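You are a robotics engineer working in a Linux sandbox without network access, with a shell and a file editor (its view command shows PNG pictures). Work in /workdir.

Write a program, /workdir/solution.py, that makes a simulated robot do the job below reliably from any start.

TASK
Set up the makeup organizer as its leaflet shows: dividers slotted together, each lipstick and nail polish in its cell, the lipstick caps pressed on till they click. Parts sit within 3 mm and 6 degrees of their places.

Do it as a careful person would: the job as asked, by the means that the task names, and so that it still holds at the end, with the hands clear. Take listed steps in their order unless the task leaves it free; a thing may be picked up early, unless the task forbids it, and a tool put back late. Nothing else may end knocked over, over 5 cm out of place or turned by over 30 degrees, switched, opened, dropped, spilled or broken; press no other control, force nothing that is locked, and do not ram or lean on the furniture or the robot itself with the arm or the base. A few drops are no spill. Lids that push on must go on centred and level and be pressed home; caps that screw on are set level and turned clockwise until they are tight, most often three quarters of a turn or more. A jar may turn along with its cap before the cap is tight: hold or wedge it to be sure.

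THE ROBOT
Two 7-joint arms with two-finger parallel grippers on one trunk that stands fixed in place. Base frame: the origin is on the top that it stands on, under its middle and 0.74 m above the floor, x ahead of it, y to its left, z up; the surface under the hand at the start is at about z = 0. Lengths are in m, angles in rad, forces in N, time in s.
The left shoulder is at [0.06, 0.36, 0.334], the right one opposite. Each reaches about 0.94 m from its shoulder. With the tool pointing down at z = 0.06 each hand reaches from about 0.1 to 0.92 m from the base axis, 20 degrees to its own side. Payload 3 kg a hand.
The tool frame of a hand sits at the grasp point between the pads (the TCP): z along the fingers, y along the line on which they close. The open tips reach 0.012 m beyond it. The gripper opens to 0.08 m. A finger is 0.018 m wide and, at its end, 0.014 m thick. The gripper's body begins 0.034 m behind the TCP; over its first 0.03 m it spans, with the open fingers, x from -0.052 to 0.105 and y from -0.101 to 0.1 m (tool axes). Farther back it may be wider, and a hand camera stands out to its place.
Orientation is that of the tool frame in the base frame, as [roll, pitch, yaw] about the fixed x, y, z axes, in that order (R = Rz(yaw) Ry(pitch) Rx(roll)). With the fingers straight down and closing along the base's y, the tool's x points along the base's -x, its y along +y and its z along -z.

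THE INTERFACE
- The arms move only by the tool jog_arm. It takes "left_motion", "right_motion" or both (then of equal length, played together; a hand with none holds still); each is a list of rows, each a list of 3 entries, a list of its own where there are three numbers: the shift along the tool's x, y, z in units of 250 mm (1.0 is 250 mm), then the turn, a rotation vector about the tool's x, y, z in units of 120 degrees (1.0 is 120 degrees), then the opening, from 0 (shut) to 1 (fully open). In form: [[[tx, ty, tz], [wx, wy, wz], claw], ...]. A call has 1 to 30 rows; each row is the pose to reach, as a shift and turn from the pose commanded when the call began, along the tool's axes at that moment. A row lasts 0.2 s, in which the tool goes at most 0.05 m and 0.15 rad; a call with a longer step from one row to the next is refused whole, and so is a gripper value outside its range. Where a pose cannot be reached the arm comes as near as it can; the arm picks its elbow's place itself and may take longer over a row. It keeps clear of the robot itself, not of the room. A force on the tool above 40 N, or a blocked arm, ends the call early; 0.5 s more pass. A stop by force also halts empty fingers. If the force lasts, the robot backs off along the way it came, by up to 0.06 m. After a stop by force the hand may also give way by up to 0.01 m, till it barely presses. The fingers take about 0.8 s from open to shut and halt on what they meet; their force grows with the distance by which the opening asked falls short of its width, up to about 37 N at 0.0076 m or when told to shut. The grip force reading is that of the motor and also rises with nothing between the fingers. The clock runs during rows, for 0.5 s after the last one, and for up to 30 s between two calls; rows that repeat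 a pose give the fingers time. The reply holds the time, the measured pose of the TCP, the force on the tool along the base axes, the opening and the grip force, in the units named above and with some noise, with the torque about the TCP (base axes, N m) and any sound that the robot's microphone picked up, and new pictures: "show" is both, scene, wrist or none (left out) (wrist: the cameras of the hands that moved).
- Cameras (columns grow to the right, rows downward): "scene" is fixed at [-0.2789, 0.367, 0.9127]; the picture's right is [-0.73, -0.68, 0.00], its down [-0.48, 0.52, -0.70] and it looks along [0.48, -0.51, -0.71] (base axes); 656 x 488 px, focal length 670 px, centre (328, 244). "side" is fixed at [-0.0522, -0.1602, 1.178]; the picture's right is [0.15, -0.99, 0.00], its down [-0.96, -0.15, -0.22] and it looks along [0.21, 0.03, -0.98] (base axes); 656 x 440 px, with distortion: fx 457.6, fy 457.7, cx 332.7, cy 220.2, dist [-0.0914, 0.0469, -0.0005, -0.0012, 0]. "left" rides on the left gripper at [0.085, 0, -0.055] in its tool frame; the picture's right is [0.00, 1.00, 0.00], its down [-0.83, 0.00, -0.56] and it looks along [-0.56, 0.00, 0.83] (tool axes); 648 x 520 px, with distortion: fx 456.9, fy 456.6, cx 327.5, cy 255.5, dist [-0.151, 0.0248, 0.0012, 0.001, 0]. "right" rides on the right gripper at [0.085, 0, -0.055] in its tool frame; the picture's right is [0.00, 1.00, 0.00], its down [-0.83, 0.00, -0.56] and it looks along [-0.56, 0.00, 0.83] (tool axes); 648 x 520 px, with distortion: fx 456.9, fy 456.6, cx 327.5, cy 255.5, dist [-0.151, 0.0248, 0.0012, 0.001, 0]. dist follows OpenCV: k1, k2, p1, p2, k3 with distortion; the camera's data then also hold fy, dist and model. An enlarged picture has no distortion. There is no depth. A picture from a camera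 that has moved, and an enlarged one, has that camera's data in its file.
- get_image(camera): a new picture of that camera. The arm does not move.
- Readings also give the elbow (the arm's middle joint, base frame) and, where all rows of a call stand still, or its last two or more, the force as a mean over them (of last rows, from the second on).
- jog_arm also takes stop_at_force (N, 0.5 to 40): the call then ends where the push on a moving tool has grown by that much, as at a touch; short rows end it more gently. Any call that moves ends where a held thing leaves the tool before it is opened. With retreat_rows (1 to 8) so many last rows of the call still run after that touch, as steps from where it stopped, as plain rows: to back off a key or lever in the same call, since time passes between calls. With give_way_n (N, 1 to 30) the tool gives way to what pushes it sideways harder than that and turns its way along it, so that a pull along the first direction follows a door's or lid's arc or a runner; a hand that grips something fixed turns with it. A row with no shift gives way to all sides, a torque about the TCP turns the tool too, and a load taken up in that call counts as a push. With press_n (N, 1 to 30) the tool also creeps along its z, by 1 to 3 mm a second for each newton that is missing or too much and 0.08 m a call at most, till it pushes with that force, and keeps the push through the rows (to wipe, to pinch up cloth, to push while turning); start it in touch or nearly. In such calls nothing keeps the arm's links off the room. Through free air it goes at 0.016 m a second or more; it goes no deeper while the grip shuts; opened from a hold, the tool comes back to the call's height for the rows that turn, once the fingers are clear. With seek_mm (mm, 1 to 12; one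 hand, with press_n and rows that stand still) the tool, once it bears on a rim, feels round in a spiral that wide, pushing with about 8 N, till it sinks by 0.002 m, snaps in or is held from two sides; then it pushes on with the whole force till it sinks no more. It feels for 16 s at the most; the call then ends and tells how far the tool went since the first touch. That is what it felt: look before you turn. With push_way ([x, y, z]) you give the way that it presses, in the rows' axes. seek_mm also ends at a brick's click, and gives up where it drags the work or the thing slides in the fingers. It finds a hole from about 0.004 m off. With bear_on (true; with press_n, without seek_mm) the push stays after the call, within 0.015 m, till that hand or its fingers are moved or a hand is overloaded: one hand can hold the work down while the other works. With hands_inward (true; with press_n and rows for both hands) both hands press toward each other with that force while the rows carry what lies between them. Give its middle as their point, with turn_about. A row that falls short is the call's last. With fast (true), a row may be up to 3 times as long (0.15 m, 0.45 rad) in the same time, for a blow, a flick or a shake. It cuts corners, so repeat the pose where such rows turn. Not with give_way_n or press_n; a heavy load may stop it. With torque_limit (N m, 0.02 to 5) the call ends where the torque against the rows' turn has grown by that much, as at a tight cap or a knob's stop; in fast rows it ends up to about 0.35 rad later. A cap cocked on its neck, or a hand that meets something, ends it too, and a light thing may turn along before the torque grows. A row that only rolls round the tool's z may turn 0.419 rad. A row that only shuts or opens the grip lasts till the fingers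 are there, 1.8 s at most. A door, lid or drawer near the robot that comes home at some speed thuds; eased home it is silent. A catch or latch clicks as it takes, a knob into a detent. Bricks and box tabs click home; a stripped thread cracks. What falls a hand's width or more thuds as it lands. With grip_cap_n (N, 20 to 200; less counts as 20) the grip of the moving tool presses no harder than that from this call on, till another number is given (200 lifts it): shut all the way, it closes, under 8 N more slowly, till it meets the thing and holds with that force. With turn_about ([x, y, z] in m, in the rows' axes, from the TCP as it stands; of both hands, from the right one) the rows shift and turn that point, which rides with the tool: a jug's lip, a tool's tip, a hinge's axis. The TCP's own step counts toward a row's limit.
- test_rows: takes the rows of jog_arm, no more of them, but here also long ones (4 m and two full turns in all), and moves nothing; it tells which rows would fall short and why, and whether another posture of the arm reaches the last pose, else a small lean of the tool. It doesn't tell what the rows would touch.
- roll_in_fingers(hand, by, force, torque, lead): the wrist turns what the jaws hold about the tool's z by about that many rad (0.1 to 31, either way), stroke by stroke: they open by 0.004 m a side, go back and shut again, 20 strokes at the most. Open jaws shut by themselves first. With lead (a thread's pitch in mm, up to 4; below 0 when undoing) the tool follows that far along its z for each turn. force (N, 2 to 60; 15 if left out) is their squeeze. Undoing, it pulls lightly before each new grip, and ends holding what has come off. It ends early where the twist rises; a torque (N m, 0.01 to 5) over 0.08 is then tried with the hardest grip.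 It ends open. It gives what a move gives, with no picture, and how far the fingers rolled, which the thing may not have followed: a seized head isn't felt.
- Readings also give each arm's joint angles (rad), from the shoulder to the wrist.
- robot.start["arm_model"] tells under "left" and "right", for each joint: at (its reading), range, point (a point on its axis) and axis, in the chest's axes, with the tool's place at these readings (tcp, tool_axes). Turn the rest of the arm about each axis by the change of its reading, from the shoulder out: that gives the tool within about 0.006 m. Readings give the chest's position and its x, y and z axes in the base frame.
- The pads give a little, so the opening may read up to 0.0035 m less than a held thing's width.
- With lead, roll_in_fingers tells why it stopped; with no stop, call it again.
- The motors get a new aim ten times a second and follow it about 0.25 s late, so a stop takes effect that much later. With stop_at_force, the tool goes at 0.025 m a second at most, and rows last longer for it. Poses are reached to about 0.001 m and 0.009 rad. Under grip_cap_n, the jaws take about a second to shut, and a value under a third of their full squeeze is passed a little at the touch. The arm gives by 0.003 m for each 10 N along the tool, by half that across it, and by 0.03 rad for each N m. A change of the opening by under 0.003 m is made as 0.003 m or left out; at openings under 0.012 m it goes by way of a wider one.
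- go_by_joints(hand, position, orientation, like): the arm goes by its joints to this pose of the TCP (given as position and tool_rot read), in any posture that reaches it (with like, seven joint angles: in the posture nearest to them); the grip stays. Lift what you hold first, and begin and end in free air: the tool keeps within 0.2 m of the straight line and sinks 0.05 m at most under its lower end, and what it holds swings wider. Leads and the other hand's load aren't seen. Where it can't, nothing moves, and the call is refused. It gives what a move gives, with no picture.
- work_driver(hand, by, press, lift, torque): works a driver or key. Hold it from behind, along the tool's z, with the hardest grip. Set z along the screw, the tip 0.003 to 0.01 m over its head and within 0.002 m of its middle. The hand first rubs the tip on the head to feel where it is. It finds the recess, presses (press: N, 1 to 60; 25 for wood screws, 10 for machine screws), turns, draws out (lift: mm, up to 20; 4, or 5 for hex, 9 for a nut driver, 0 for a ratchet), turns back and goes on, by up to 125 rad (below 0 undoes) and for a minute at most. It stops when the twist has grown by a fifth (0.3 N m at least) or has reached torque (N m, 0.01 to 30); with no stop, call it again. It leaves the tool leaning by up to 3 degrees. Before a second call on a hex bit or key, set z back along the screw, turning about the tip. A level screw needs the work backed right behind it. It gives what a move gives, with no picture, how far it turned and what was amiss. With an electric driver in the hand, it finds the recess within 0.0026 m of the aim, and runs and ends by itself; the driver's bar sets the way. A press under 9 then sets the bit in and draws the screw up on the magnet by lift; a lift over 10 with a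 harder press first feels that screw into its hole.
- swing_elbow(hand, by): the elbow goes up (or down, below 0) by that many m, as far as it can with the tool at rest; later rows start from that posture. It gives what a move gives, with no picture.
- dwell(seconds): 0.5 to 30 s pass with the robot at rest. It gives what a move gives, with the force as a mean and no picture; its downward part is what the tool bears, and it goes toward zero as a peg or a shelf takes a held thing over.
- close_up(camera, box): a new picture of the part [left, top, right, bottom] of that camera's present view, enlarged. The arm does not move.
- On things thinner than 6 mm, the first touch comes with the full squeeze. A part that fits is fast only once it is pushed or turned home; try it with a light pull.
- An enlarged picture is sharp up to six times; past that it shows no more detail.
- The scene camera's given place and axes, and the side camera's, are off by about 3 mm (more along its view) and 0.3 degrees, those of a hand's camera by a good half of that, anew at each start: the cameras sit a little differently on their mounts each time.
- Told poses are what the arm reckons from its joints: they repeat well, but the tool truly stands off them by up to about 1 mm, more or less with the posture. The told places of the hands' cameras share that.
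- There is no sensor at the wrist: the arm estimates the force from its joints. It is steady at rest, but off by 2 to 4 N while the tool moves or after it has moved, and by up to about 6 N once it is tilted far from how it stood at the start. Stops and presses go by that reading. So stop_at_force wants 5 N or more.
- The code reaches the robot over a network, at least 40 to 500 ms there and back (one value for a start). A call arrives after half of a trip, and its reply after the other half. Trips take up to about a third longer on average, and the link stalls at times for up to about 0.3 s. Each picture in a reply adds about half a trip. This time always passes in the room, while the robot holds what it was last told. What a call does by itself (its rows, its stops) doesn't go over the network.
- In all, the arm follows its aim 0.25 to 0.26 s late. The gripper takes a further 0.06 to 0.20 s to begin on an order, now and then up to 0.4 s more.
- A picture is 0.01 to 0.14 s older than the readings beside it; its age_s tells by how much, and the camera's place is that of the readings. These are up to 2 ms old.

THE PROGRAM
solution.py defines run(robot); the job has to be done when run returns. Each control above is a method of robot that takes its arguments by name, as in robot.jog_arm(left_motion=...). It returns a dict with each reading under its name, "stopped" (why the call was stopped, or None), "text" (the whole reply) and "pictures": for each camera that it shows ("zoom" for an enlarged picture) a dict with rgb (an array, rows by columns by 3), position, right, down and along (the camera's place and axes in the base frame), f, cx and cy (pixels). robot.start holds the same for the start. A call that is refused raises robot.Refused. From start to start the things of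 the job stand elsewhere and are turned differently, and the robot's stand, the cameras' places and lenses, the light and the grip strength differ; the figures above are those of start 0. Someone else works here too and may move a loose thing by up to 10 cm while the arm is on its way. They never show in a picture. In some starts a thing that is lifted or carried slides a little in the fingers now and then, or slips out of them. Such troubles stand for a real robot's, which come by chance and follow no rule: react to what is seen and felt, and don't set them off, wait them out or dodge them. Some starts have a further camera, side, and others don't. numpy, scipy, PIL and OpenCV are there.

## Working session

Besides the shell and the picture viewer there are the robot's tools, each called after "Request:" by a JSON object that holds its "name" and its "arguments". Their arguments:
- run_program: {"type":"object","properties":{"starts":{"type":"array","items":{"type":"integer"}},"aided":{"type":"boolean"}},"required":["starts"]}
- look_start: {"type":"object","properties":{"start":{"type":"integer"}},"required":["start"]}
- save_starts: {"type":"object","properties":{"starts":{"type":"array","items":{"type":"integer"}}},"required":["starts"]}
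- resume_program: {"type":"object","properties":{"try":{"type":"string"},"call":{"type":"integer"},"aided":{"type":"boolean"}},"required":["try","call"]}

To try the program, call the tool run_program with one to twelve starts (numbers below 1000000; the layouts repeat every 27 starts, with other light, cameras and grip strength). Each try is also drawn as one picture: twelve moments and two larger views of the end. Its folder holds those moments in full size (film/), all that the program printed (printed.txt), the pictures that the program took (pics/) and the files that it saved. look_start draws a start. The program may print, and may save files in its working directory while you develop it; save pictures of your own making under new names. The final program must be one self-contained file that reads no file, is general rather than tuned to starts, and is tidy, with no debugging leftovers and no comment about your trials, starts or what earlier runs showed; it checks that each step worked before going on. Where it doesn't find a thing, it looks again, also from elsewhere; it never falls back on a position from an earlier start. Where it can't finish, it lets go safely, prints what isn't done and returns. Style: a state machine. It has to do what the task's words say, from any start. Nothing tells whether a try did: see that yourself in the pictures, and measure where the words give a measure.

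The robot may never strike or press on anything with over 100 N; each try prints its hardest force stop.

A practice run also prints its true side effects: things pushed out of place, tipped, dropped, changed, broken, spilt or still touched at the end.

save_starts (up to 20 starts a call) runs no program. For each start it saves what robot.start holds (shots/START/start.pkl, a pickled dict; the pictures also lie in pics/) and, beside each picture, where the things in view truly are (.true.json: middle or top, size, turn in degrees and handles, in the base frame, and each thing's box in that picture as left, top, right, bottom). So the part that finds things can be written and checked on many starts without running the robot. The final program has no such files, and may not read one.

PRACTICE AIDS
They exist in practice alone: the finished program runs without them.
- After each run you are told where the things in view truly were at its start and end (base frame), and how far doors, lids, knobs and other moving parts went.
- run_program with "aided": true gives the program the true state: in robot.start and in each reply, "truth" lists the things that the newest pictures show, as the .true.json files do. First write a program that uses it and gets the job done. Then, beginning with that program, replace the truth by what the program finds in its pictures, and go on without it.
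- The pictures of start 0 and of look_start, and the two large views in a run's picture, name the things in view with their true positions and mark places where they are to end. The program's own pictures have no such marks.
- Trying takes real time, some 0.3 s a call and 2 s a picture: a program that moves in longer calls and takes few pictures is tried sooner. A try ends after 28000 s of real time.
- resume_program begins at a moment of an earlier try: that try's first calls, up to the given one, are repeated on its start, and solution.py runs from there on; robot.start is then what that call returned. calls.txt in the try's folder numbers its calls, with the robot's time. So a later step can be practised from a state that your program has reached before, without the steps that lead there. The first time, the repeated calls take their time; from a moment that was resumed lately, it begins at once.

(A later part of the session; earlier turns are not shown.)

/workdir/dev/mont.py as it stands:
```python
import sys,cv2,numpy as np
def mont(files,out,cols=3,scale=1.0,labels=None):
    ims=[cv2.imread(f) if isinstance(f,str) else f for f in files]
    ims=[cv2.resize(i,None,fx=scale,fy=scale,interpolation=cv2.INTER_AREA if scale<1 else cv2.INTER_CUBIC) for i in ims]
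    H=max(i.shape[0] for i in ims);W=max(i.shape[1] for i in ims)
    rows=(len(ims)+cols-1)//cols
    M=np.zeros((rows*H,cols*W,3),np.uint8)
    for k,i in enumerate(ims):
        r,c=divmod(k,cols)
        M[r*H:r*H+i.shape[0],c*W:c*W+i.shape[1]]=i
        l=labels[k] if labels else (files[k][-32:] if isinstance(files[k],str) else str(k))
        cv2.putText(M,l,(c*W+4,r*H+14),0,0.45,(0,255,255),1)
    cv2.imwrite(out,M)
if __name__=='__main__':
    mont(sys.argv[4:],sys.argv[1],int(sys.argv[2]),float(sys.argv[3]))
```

View /workdir/tmp/m1.png

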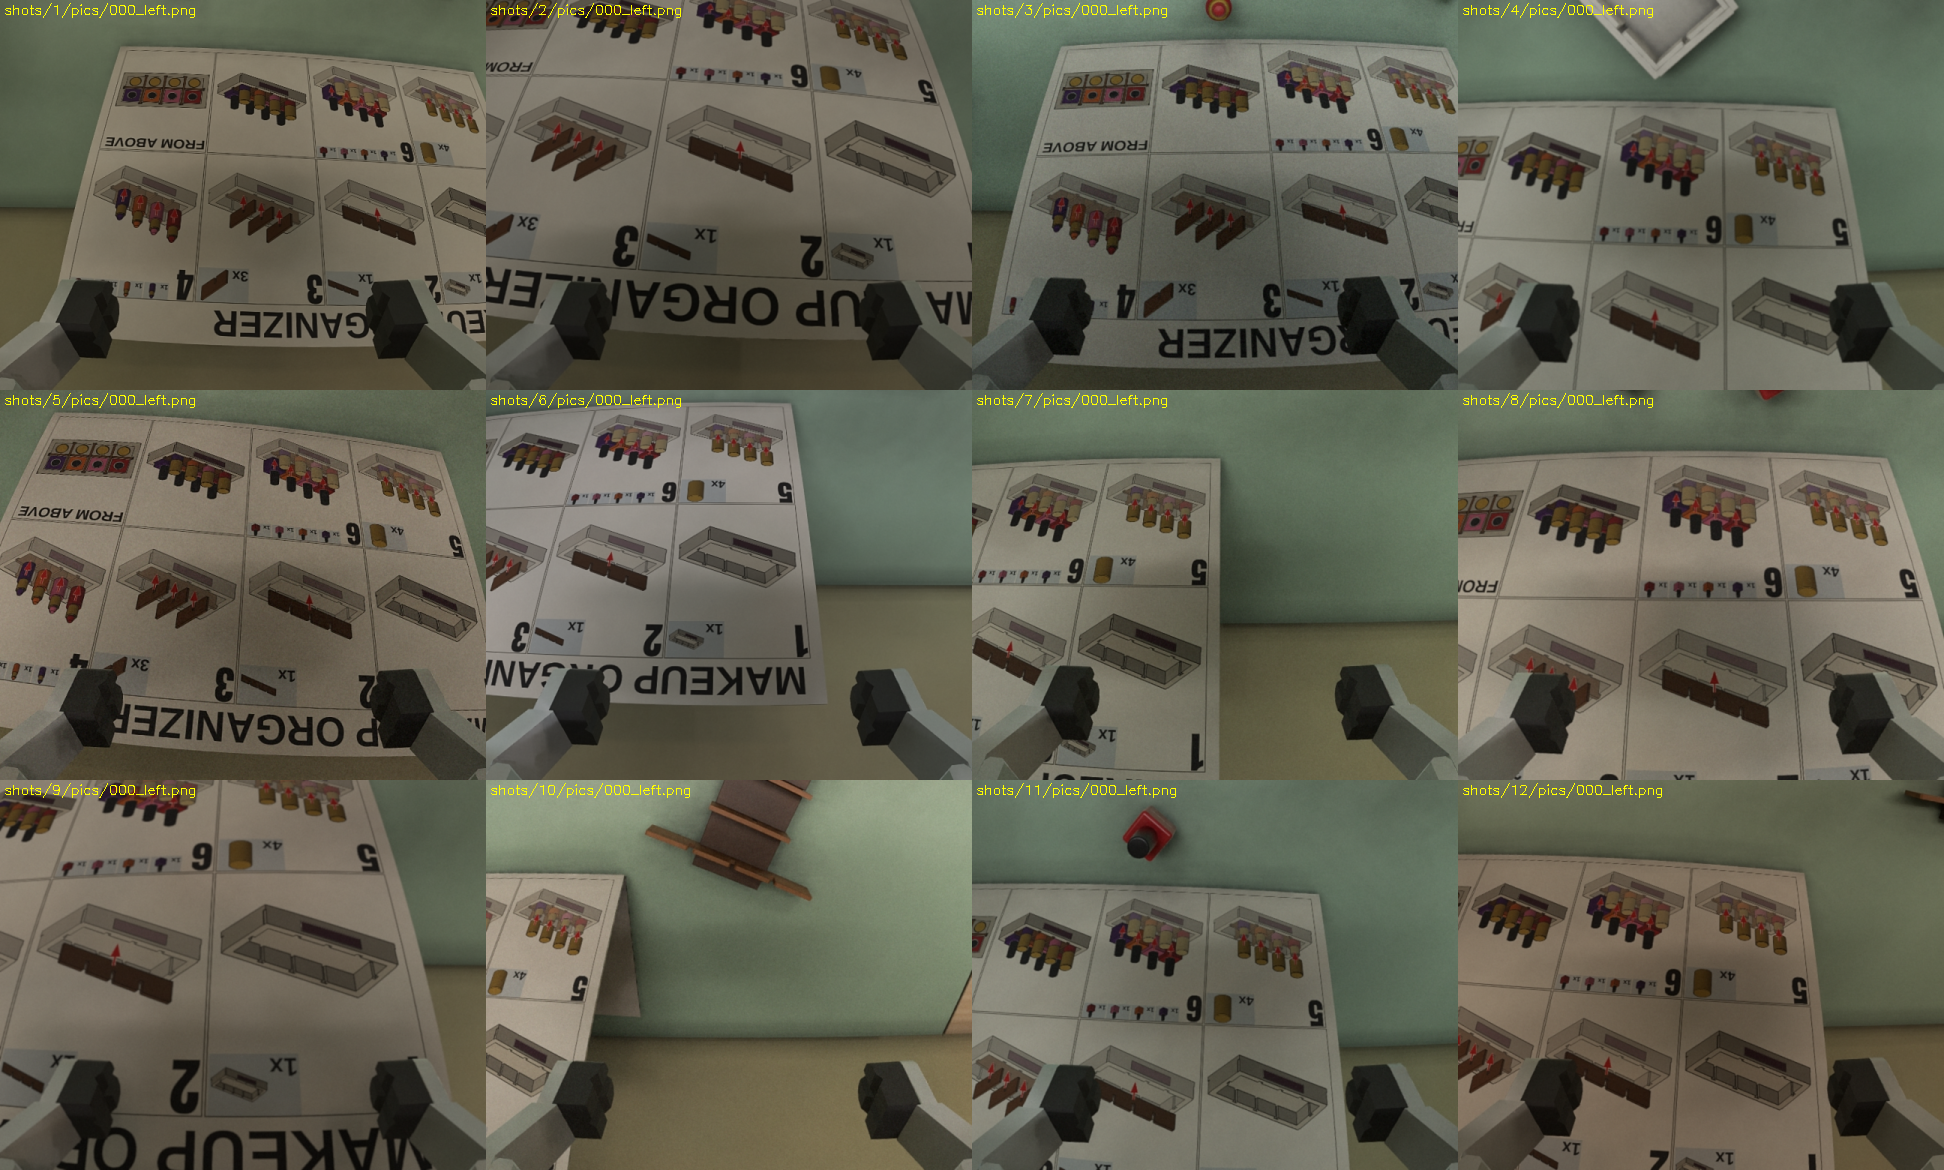

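View /workdir/tmp/dist.png

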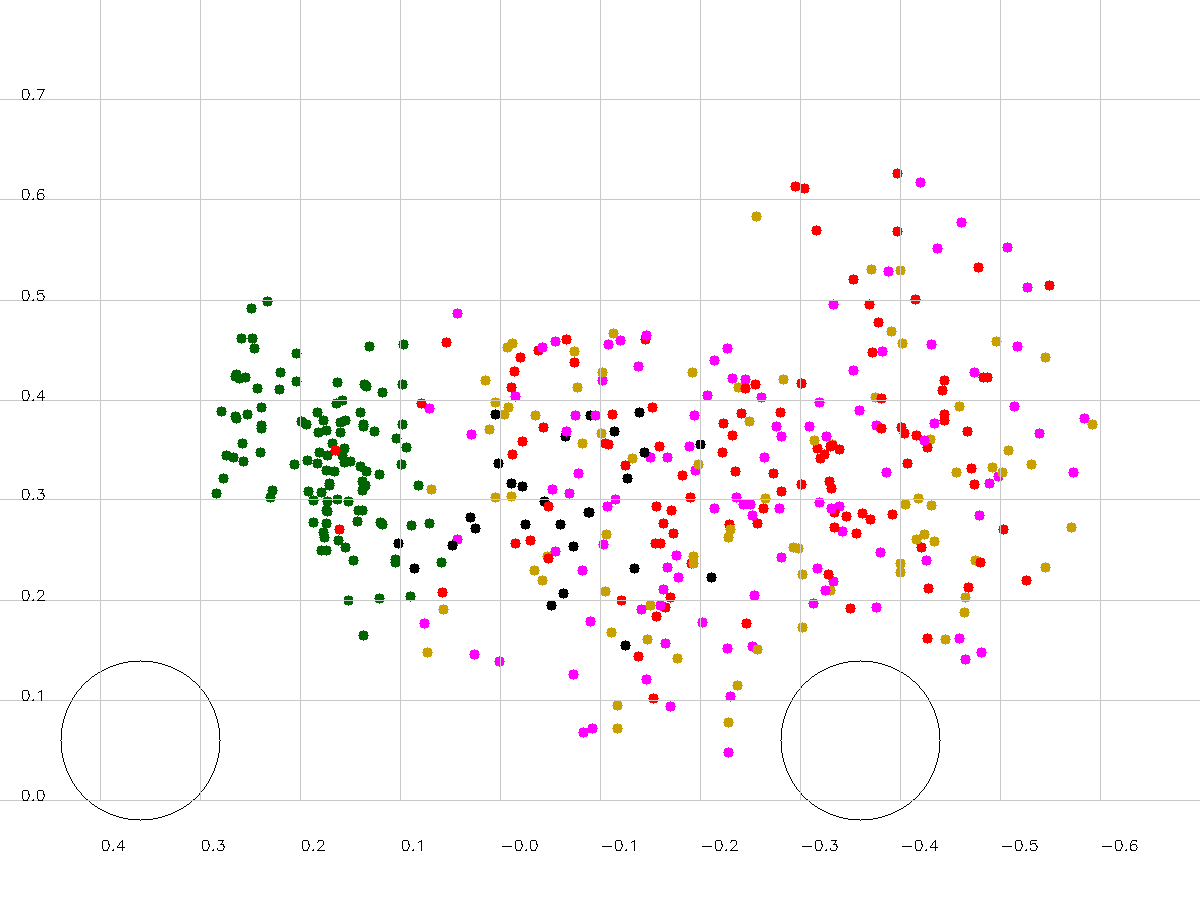

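```bash
cd /workdir; cat > dev/base0.py <<'E'
import numpy as np, cv2, math, time, pickle, os, sys
from scipy.spatial.transform import Rotation as Rot
def rz(a): return Rot.from_rotvec([0,0,a]).as_matrix()
def ry(a): return Rot.from_rotvec([0,a,0]).as_matrix()
DOWN=np.diag([-1.,1,-1])
def tool(yaw=0.,pitch=0.):
    # pitch>0: camera looks more straight down (tool z leans toward tool +x)
    return rz(yaw)@DOWN@ry(pitch)
class Bot:
    def __init__(s,robot):
        s.r=robot; s.last=robot.start; s.grip={'left':1.,'right':1.}; s.n=0
    def pose(s,h):
        return np.array(s.last[h+'_position']),Rot.from_euler('xyz',s.last[h+'_tool_rot']).as_matrix()
    def move(s,h,p=None,R=None,grip=None,step=0.045,turn=0.14,hold=0,**kw):
        p0,R0=s.pose(h)
        p=p0 if p is None else np.array(p,float); R=R0 if R is None else R
        if grip is not None: s.grip[h]=grip
        d=R0.T@(p-p0); w=Rot.from_matrix(R0.T@R).as_rotvec()
        n=max(1,int(np.ceil(max(np.linalg.norm(d)/step,np.linalg.norm(w)/turn))))
        if n>30:
            s.move(h,(p+p0)/2,R0@Rot.from_rotvec(w/2).as_matrix(),step=step,turn=turn,**kw)
            return s.move(h,p,R,step=step,turn=turn,hold=hold,**kw)
        rows=[[(d*min(k,n)/n/0.25).tolist(),(w*min(k,n)/n/np.radians(120)).tolist(),s.grip[h]] for k in range(1,min(30,n+hold)+1)]
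        s.last=s.r.jog_arm(**{h+'_motion':rows},**kw)
        p1,R1=s.pose(h)
        print('move',h,np.round(p,4),'err mm',np.round((p1-p)*1e3,1),'deg',np.round(np.degrees(Rot.from_matrix(R.T@R1).as_rotvec()),2),s.last['stopped'],'F',s.last[h+'_ft_force'],'gap',s.last[h+'_finger_gap'],'t',s.last['time'])
        return s.last
    def snap(s,cam,name,box=None):
        r=s.r.get_image(camera=cam) if box is None else s.r.close_up(camera=cam,box=box)
        pic=r['pictures'][cam if box is None else 'zoom']
        pic=dict(pic); 
        if cam in('left','right'): pic['tool']=s.pose(cam)
        pic['truth']=r.get('truth')
        pickle.dump(pic,open(name+'.pkl','wb'))
        cv2.imwrite('v_'+name+'.png',pic['rgb'][:,:,::-1])
        return r
    def look(s,h,target,dist,yaw,pitch=0.594):
        R=tool(yaw,pitch); along=R@np.array([-0.56,0,0.8285])
        p=np.array(target)-along*dist-R@np.array([0.085,0,-0.055])
        s.move(h,p,R); s.move(h,p,R)
E
cat dev/base0.py > solution.py; cat >> solution.py <<'E'
def run(robot):
    b=Bot(robot)
    print(os.getcwd(),os.listdir('.'),os.path.exists('/workdir/dev'),os.cpu_count())
    print(robot.start.get('truth'))
    print([m for m in dir(robot) if not m.startswith('_')])
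    b.move('left',[0.35,0.25,0.35])
    print(b.last['text'])
    b.look('left',[0.31,0.174,0.02],0.22,0); r=b.snap('left','rack_top'); print(r['text']); print({k:v for k,v in r.items() if k not in('pictures','text','truth')})
    b.look('left',[0.33,0.174,0.02],0.2,0,-0.2); b.snap('left','rack_side')
    r=b.snap('left','rack_side_z',[108,87,540,433]); print(r['text']); print({k:(v if k!='rgb' else v.shape) for k,v in r['pictures']['zoom'].items()})
    b.move('left',[0.3,0.3,0.35],tool(0,0))
    b.move('right',[0.3,-0.25,0.35])
    b.look('right',[0.223,-0.211,0.03],0.2,np.radians(86)); b.snap('right','tray_top')
    b.snap('right','tray_top_z1',[324,130,648,390]);b.snap('right','tray_top_z2',[0,130,324,390])
    b.look('right',[0.223,-0.211,0.03],0.22,np.radians(86),0); b.snap('right','tray_side')
    b.snap('right','tray_side_z1',[324,130,648,390]);b.snap('right','tray_side_z2',[0,130,324,390])
    b.move('right',[0.35,-0.3,0.2],tool(0,0))
    b.look('right',[0.36,-0.31,0.03],0.22,0,-0.1); b.snap('right','things')
    b.snap('right','things_z',[162,130,486,390])
    b.snap('right','fingers',[0,300,274,520])
    b.move('right',[0.45,-0.25,0.3],tool(0,0)); b.snap('right','leaflet')
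    b.snap('scene','scene'); b.snap('side','side')
E
```

```text
(no output)
```

Request:
{"name": "run_program", "arguments": {"starts": [0], "aided": true}}

```text
start 0: the program ran to its end; ended at 29 s after 30 calls; force stops 0; side effects: none; picture: runs/003_start0/film.png
truly, at the start (base frame, m): makeup organizer middle [0.223, -0.211, 0.017], turned 176.0 degrees; long divider middle [0.37, 0.174, 0.022], turned -90.0 degrees; short divider middle [0.33, 0.174, 0.022], turned -90.0 degrees; short divider middle [0.29, 0.174, 0.022], turned -90.0 degrees; short divider middle [0.25, 0.174, 0.022], turned -90.0 degrees; red lipstick middle [0.301, -0.115, 0.033], turned 129.0 degrees; red nail polish middle [0.393, -0.152, 0.036], turned -4.0 degrees; pink lipstick middle [0.553, -0.507, 0.033], turned 6.0 degrees; pink nail polish middle [0.22, -0.526, 0.036], turned 25.0 degrees; orange lipstick middle [0.094, -0.17, 0.033], turned -32.0 degrees; orange nail polish middle [0.332, -0.471, 0.036], turned -71.0 degrees; purple lipstick middle [0.374, -0.276, 0.033], turned -32.0 degrees; purple nail polish middle [0.284, -0.346, 0.036], turned 152.0 degrees; lipstick cap middle [0.303, 0.005, 0.012], turned -3.0 degrees; lipstick cap middle [0.357, -0.082, 0.012], turned -132.0 degrees; lipstick cap middle [0.356, -0.332, 0.012], turned -12.0 degrees
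truly, at the end (base frame, m): makeup organizer middle [0.223, -0.211, 0.017], turned 176.0 degrees; long divider middle [0.37, 0.174, 0.022], turned -90.0 degrees; short divider middle [0.33, 0.174, 0.022], turned -90.0 degrees; short divider middle [0.29, 0.174, 0.022], turned -90.0 degrees; short divider middle [0.25, 0.174, 0.022], turned -90.0 degrees; red lipstick middle [0.301, -0.115, 0.033], turned 129.0 degrees; red nail polish middle [0.393, -0.152, 0.036], turned -4.0 degrees; pink lipstick middle [0.553, -0.507, 0.033], turned 6.0 degrees; pink nail polish middle [0.22, -0.526, 0.036], turned 25.0 degrees; orange lipstick middle [0.094, -0.17, 0.033], turned -32.0 degrees; orange nail polish middle [0.332, -0.471, 0.036], turned -71.0 degrees; purple lipstick middle [0.374, -0.276, 0.033], turned -32.0 degrees; purple nail polish middle [0.284, -0.346, 0.036], turned 152.0 degrees; lipstick cap middle [0.303, 0.005, 0.012], turned -3.0 degrees; lipstick cap middle [0.357, -0.082, 0.012], turned -132.0 degrees; lipstick cap middle [0.356, -0.332, 0.012], turned -12.0 degrees
 0.0, 3.141]
right_ft_force: [0.2, -0.2, 0.6]
right_wrist_torque: [-0.02, -0.02, -0.05]
right_finger_gap: 0.0799
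right_grasp_force: 0.0
right_joint angles: [-0.627, -0.433, 0.054, 2.744, 0.031, 0.831, -0.599]
right_elbow: [0.016, -0.3231, 0.655]
left joints allow a turn about the tool's z of: [5.061, -2.443]
chest position: [0.0001, -0.0002, 0.334]
chest axes: [[1.0, 0.0, 0.0], [0.0, 1.0, 0.0], [0.0, 0.0, 1.0]]
move left [0.3496 0.174  0.1468] err mm [-1.5 -0.3 -0.6] deg [-0.21  0.06  0.17] None F [0.6, -1.7, 0.3] gap 0.0799 t 5.7
move left [0.3496 0.174  0.1468] err mm [0.1 0.9 0.8] deg [ 0.09  0.06 -0.27] None F [0.6, -1.5, 0.1] gap 0.0799 t 6.5
taken
{'stopped': None, 'taken': ''}
move left [0.2815 0.174  0.1231] err mm [ 0.1 -0.9 -0.4] deg [ 0.19 -0.11 -0.09] None F [0.7, -0.3, -0.7] gap 0.0799 t 10.6
move left [0.2815 0.174  0.1231] err mm [ 0.5 -0.7 -0.5] deg [-0.07  0.17  0.09] None F [0.4, -0.4, -0.3] gap 0.0799 t 11.4
1.41 times; it has an f, cx and cy of its own
{'position': array([0.1873, 0.1731, 0.1602]), 'right': array([-9.e-04,  1.e+00,  3.e-03]), 'down': array([ 0.7016, -0.0014,  0.7125]), 'along': array([ 0.7125,  0.0028, -0.7016]), 'f': 644.2, 'cx': 330.2, 'cy': 253.3, 'age_s': 0.083, 'rgb': (520, 648, 3)}
move left [0.3  0.3  0.35] err mm [ -16.4 -118.2 -212.5] deg [ -0.21 -10.6   -0.04] None F [0.9, 0.0, -0.3] gap 0.0799 t 13.3
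move right [ 0.3  -0.25  0.35] err mm [-0.5  0.6 -0.4] deg [ 0.23 -0.11  0.11] None F [1.6, 0.0, 0.1] gap 0.0799 t 15.5
move right [ 0.2258 -0.1715  0.1368] err mm [-0.7  0.4  0.6] deg [ 0.02  0.17 -0.17] None F [0.7, 1.6, 2.9] gap 0.0799 t 18.5
move right [ 0.2258 -0.1715  0.1368] err mm [ 0.1 -0.4  0.5] deg [-0.1  -0.    0.02] None F [0.5, 1.6, 2.3] gap 0.0799 t 19.3
move right [ 0.2203 -0.2491  0.1573] err mm [ 3.5 35.  -9.1] deg [ 0.16 14.61 -0.11] None F [-0.2, 0.7, 1.0] gap 0.0799 t 21.5
move right [ 0.2203 -0.2491  0.1573] err mm [ 2.6 33.3 -8.8] deg [ 0.04 13.92 -0.1 ] None F [0.6, 0.6, 0.3] gap 0.0799 t 22.3
move right [ 0.35 -0.3   0.2 ] err mm [-17.4  10.9  -7.3] deg [  1.58   1.57 -11.63] None F [-0.3, 1.5, 1.0] gap 0.0799 t 25.4
move right [ 0.3093 -0.31    0.1528] err mm [10.7  9.5 17.4] deg [ 0.52  3.28 -5.2 ] None F [1.1, 0.9, 0.2] gap 0.0799 t 26.4
move right [ 0.3093 -0.31    0.1528] err mm [10.8  9.6 17.4] deg [ 0.52  3.28 -5.2 ] None F [1.0, 1.0, 0.2] gap 0.0799 t 27.2
move right [ 0.45 -0.25  0.3 ] err mm [-116.4  -45.7 -115.7] deg [ 0.53 -2.08 -4.38] None F [0.5, 0.5, -0.6] gap 0.0799 t 28.5
```

```bash
cd /workdir; ls -R runs/003_start0 | head -80; head -c 9000 runs/003_start0/printed.txt | cut -c1-600; cat runs/003_start0/calls.txt | cut -c1-300
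```

```text
runs/003_start0:
calls.txt
film
film.png
fingers.pkl
leaflet.pkl
pics
printed.txt
rack_side.pkl
rack_side_z.pkl
rack_top.pkl
scene.pkl
side.pkl
solution.py
things.pkl
things_z.pkl
tray_side.pkl
tray_side_z1.pkl
tray_side_z2.pkl
tray_top.pkl
tray_top_z1.pkl
tray_top_z2.pkl
v_fingers.png
v_leaflet.png
v_rack_side.png
v_rack_side_z.png
v_rack_top.png
v_scene.png
v_side.png
v_things.png
v_things_z.png
v_tray_side.png
v_tray_side_z1.png
v_tray_side_z2.png
v_tray_top.png
v_tray_top_z1.png
v_tray_top_z2.png

runs/003_start0/film:
00_0s.png
01_6s.png
02_6s.png
03_11s.png
04_11s.png
05_18s.png
06_18s.png
07_25s.png
08_25s.png
09_29s.png
10_29s.png
11_29s.png

runs/003_start0/pics:
000_left.json
000_left.png
000_right.json
000_right.png
000_scene.json
000_scene.png
000_side.json
000_side.png
005_left.json
005_left.png
009_left.json
009_left.png
010_zoom.json
010_zoom.png
016_right.json
016_right.png
017_zoom.json
017_zoom.png
018_zoom.json
018_zoom.png
021_right.json
021_right.png
022_zoom.json
022_zoom.png
023_zoom.json
023_zoom.png
028_right.json
/workdir/runs/003_start0 ['.link', 'solution.py', 'printed.txt', 'pics'] True 2
[{'name': 'makeup organizer', 'centre': [0.223, -0.211, 0.017], 'size': [0.176, 0.088, 0.033], 'yaw': 176.0, 'tilt': 0, 'foot_top_z': [0.0, 0.033]}, {'name': 'long divider', 'centre': [0.37, 0.174, 0.022], 'size': [0.163, 0.004, 0.028], 'yaw': -90.0, 'tilt': 0, 'foot_top_z': [0.008, 0.036]}, {'name': 'short divider', 'centre': [0.33, 0.174, 0.022], 'size': [0.075, 0.004, 0.028], 'yaw': -90.0, 'tilt': 0, 'foot_top_z': [0.008, 0.036]}, {'name': 'short divider', 'centre': [0.29, 0.174, 0.022], 'size': [0.075, 0.004, 0.028], 'yaw': -90.0, 'tilt': 0, 'foot_top_z': [0.008, 0.036]}, {'name': 'short d
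['Refused', 'start']
move left [0.35 0.25 0.35] err mm [1.1 0.3 0.4] deg [ 0.   -0.11  0.  ] None F [0.7, -0.9, 0.5] gap 0.0799 t 3.4
time: 3.4
left_position: [0.3511, 0.2503, 0.3504]
left_tool_rot: [-3.14, 0.0, 3.142]
left_ft_force: [0.7, -0.9, 0.5]
left_wrist_torque: [-0.09, 0.14, -0.02]
left_finger_gap: 0.0799
left_grasp_force: 0.0
left_joint angles: [0.504, -0.792, -0.126, 2.716, -0.094, 1.215, 0.447]
left_elbow: [-0.0821, 0.4499, 0.6139]
right_position: [0.3705, -0.5608, 0.2504]
right_tool_rot: [-3.142, 0.0, 3.141]
right_ft_force: [0.2, -0.2, 0.6]
right_wrist_torque: [-0.02, -0.02, -0.05]
right_finger_gap: 0.0799
right_grasp_force: 0.0
right_joint angles: [-0.627, -0.433, 0.054, 2.744, 0.031, 0.831, -0.599]
right_elbow: [0.016, -0.3231, 0.655]
left joints allow a turn about the tool's z of: [5.061, -2.443]
chest position: [0.0001, -0.0002, 0.334]
chest axes: [[1.0, 0.0, 0.0], [0.0, 1.0, 0.0], [0.0, 0.0, 1.0]]
move left [0.3496 0.174  0.1468] err mm [-1.5 -0.3 -0.6] deg [-0.21  0.06  0.17] None F [0.6, -1.7, 0.3] gap 0.0799 t 5.7
move left [0.3496 0.174  0.1468] err mm [0.1 0.9 0.8] deg [ 0.09  0.06 -0.27] None F [0.6, -1.5, 0.1] gap 0.0799 t 6.5
taken
{'stopped': None, 'taken': ''}
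move left [0.2815 0.174  0.1231] err mm [ 0.1 -0.9 -0.4] deg [ 0.19 -0.11 -0.09] None F [0.7, -0.3, -0.7] gap 0.0799 t 10.6
move left [0.2815 0.174  0.1231] err mm [ 0.5 -0.7 -0.5] deg [-0.07  0.17  0.09] None F [0.4, -0.4, -0.3] gap 0.0799 t 11.4
1.41 times; it has an f, cx and cy of its own
{'position': array([0.1873, 0.1731, 0.1602]), 'right': array([-9.e-04,  1.e+00,  3.e-03]), 'down': array([ 0.7016, -0.0014,  0.7125]), 'along': array([ 0.7125,  0.0028, -0.7016]), 'f': 644.2, 'cx': 330.2, 'cy': 253.3, 'age_s': 0.083, 'rgb': (520, 648, 3)}
move left [0.3  0.3  0.35] err mm [ -16.4 -118.2 -212.5] deg [ -0.21 -10.6   -0.04] None F [0.9, 0.0, -0.3] gap 0.0799 t 13.3
move right [ 0.3  -0.25  0.35] err mm [-0.5  0.6 -0.4] deg [ 0.23 -0.11  0.11] None F [1.6, 0.0, 0.1] gap 0.0799 t 15.5
move right [ 0.2258 -0.1715  0.1368] err mm [-0.7  0.4  0.6] deg [ 0.02  0.17 -0.17] None F [0.7, 1.6, 2.9] gap 0.0799 t 18.5
move right [ 0.2258 -0.1715  0.1368] err mm [ 0.1 -0.4  0.5] deg [-0.1  -0.    0.02] None F [0.5, 1.6, 2.3] gap 0.0799 t 19.3
move right [ 0.2203 -0.2491  0.1573] err mm [ 3.5 35.  -9.1] deg [ 0.16 14.61 -0.11] None F [-0.2, 0.7, 1.0] gap 0.0799 t 21.5
move right [ 0.2203 -0.2491  0.1573] err mm [ 2.6 33.3 -8.8] deg [ 0.04 13.92 -0.1 ] None F [0.6, 0.6, 0.3] gap 0.0799 t 22.3
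move right [ 0.35 -0.3   0.2 ] err mm [-17.4  10.9  -7.3] deg [  1.58   1.57 -11.63] None F [-0.3, 1.5, 1.0] gap 0.0799 t 25.4
move right [ 0.3093 -0.31    0.1528] err mm [10.7  9.5 17.4] deg [ 0.52  3.28 -5.2 ] None F [1.1, 0.9, 0.2] gap 0.0799 t 26.4
move right [ 0.3093 -0.31    0.1528] err mm [10.8  9.6 17.4] deg [ 0.52  3.28 -5.2 ] None F [1.0, 1.0, 0.2] gap 0.0799 t 27.2
move right [ 0.45 -0.25  0.3 ] err mm [-116.4  -45.7 -115.7] deg [ 0.53 -2.08 -4.38] None F [0.5, 0.5, -0.6] gap 0.0799 t 28.5
1 3.4 s jog_arm
2 5.7 s jog_arm
3 6.5 s jog_arm
4 6.6 s get_image
5 10.6 s jog_arm
6 11.4 s jog_arm
7 11.6 s get_image
8 11.7 s close_up
9 13.3 s jog_arm
10 15.5 s jog_arm
11 18.5 s jog_arm
12 19.3 s jog_arm
13 19.4 s get_image
14 19.5 s close_up
15 19.7 s close_up
16 21.5 s jog_arm
17 22.3 s jog_arm
18 22.4 s get_image
19 22.6 s close_up
20 22.7 s close_up
21 25.4 s jog_arm
22 26.4 s jog_arm
23 27.2 s jog_arm
24 27.3 s get_image
25 27.5 s close_up
26 27.6 s close_up
27 28.5 s jog_arm
28 28.6 s get_image
29 28.7 s get_image
30 28.9 s get_image
```

```bash
cd /workdir/runs/003_start0; python3 ../../dev/mont.py ../../tmp/m1.png 3 1 v_rack_top.png v_rack_side.png v_rack_side_z.png v_tray_top.png v_tray_top_z1.png v_tray_top_z2.png;  python3 ../../dev/mont.py ../../tmp/m2.png 3 1 v_tray_side.png v_tray_side_z1.png v_tray_side_z2.png v_things.png v_things_z.png v_fingers.png
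```

```text
(no output)
```

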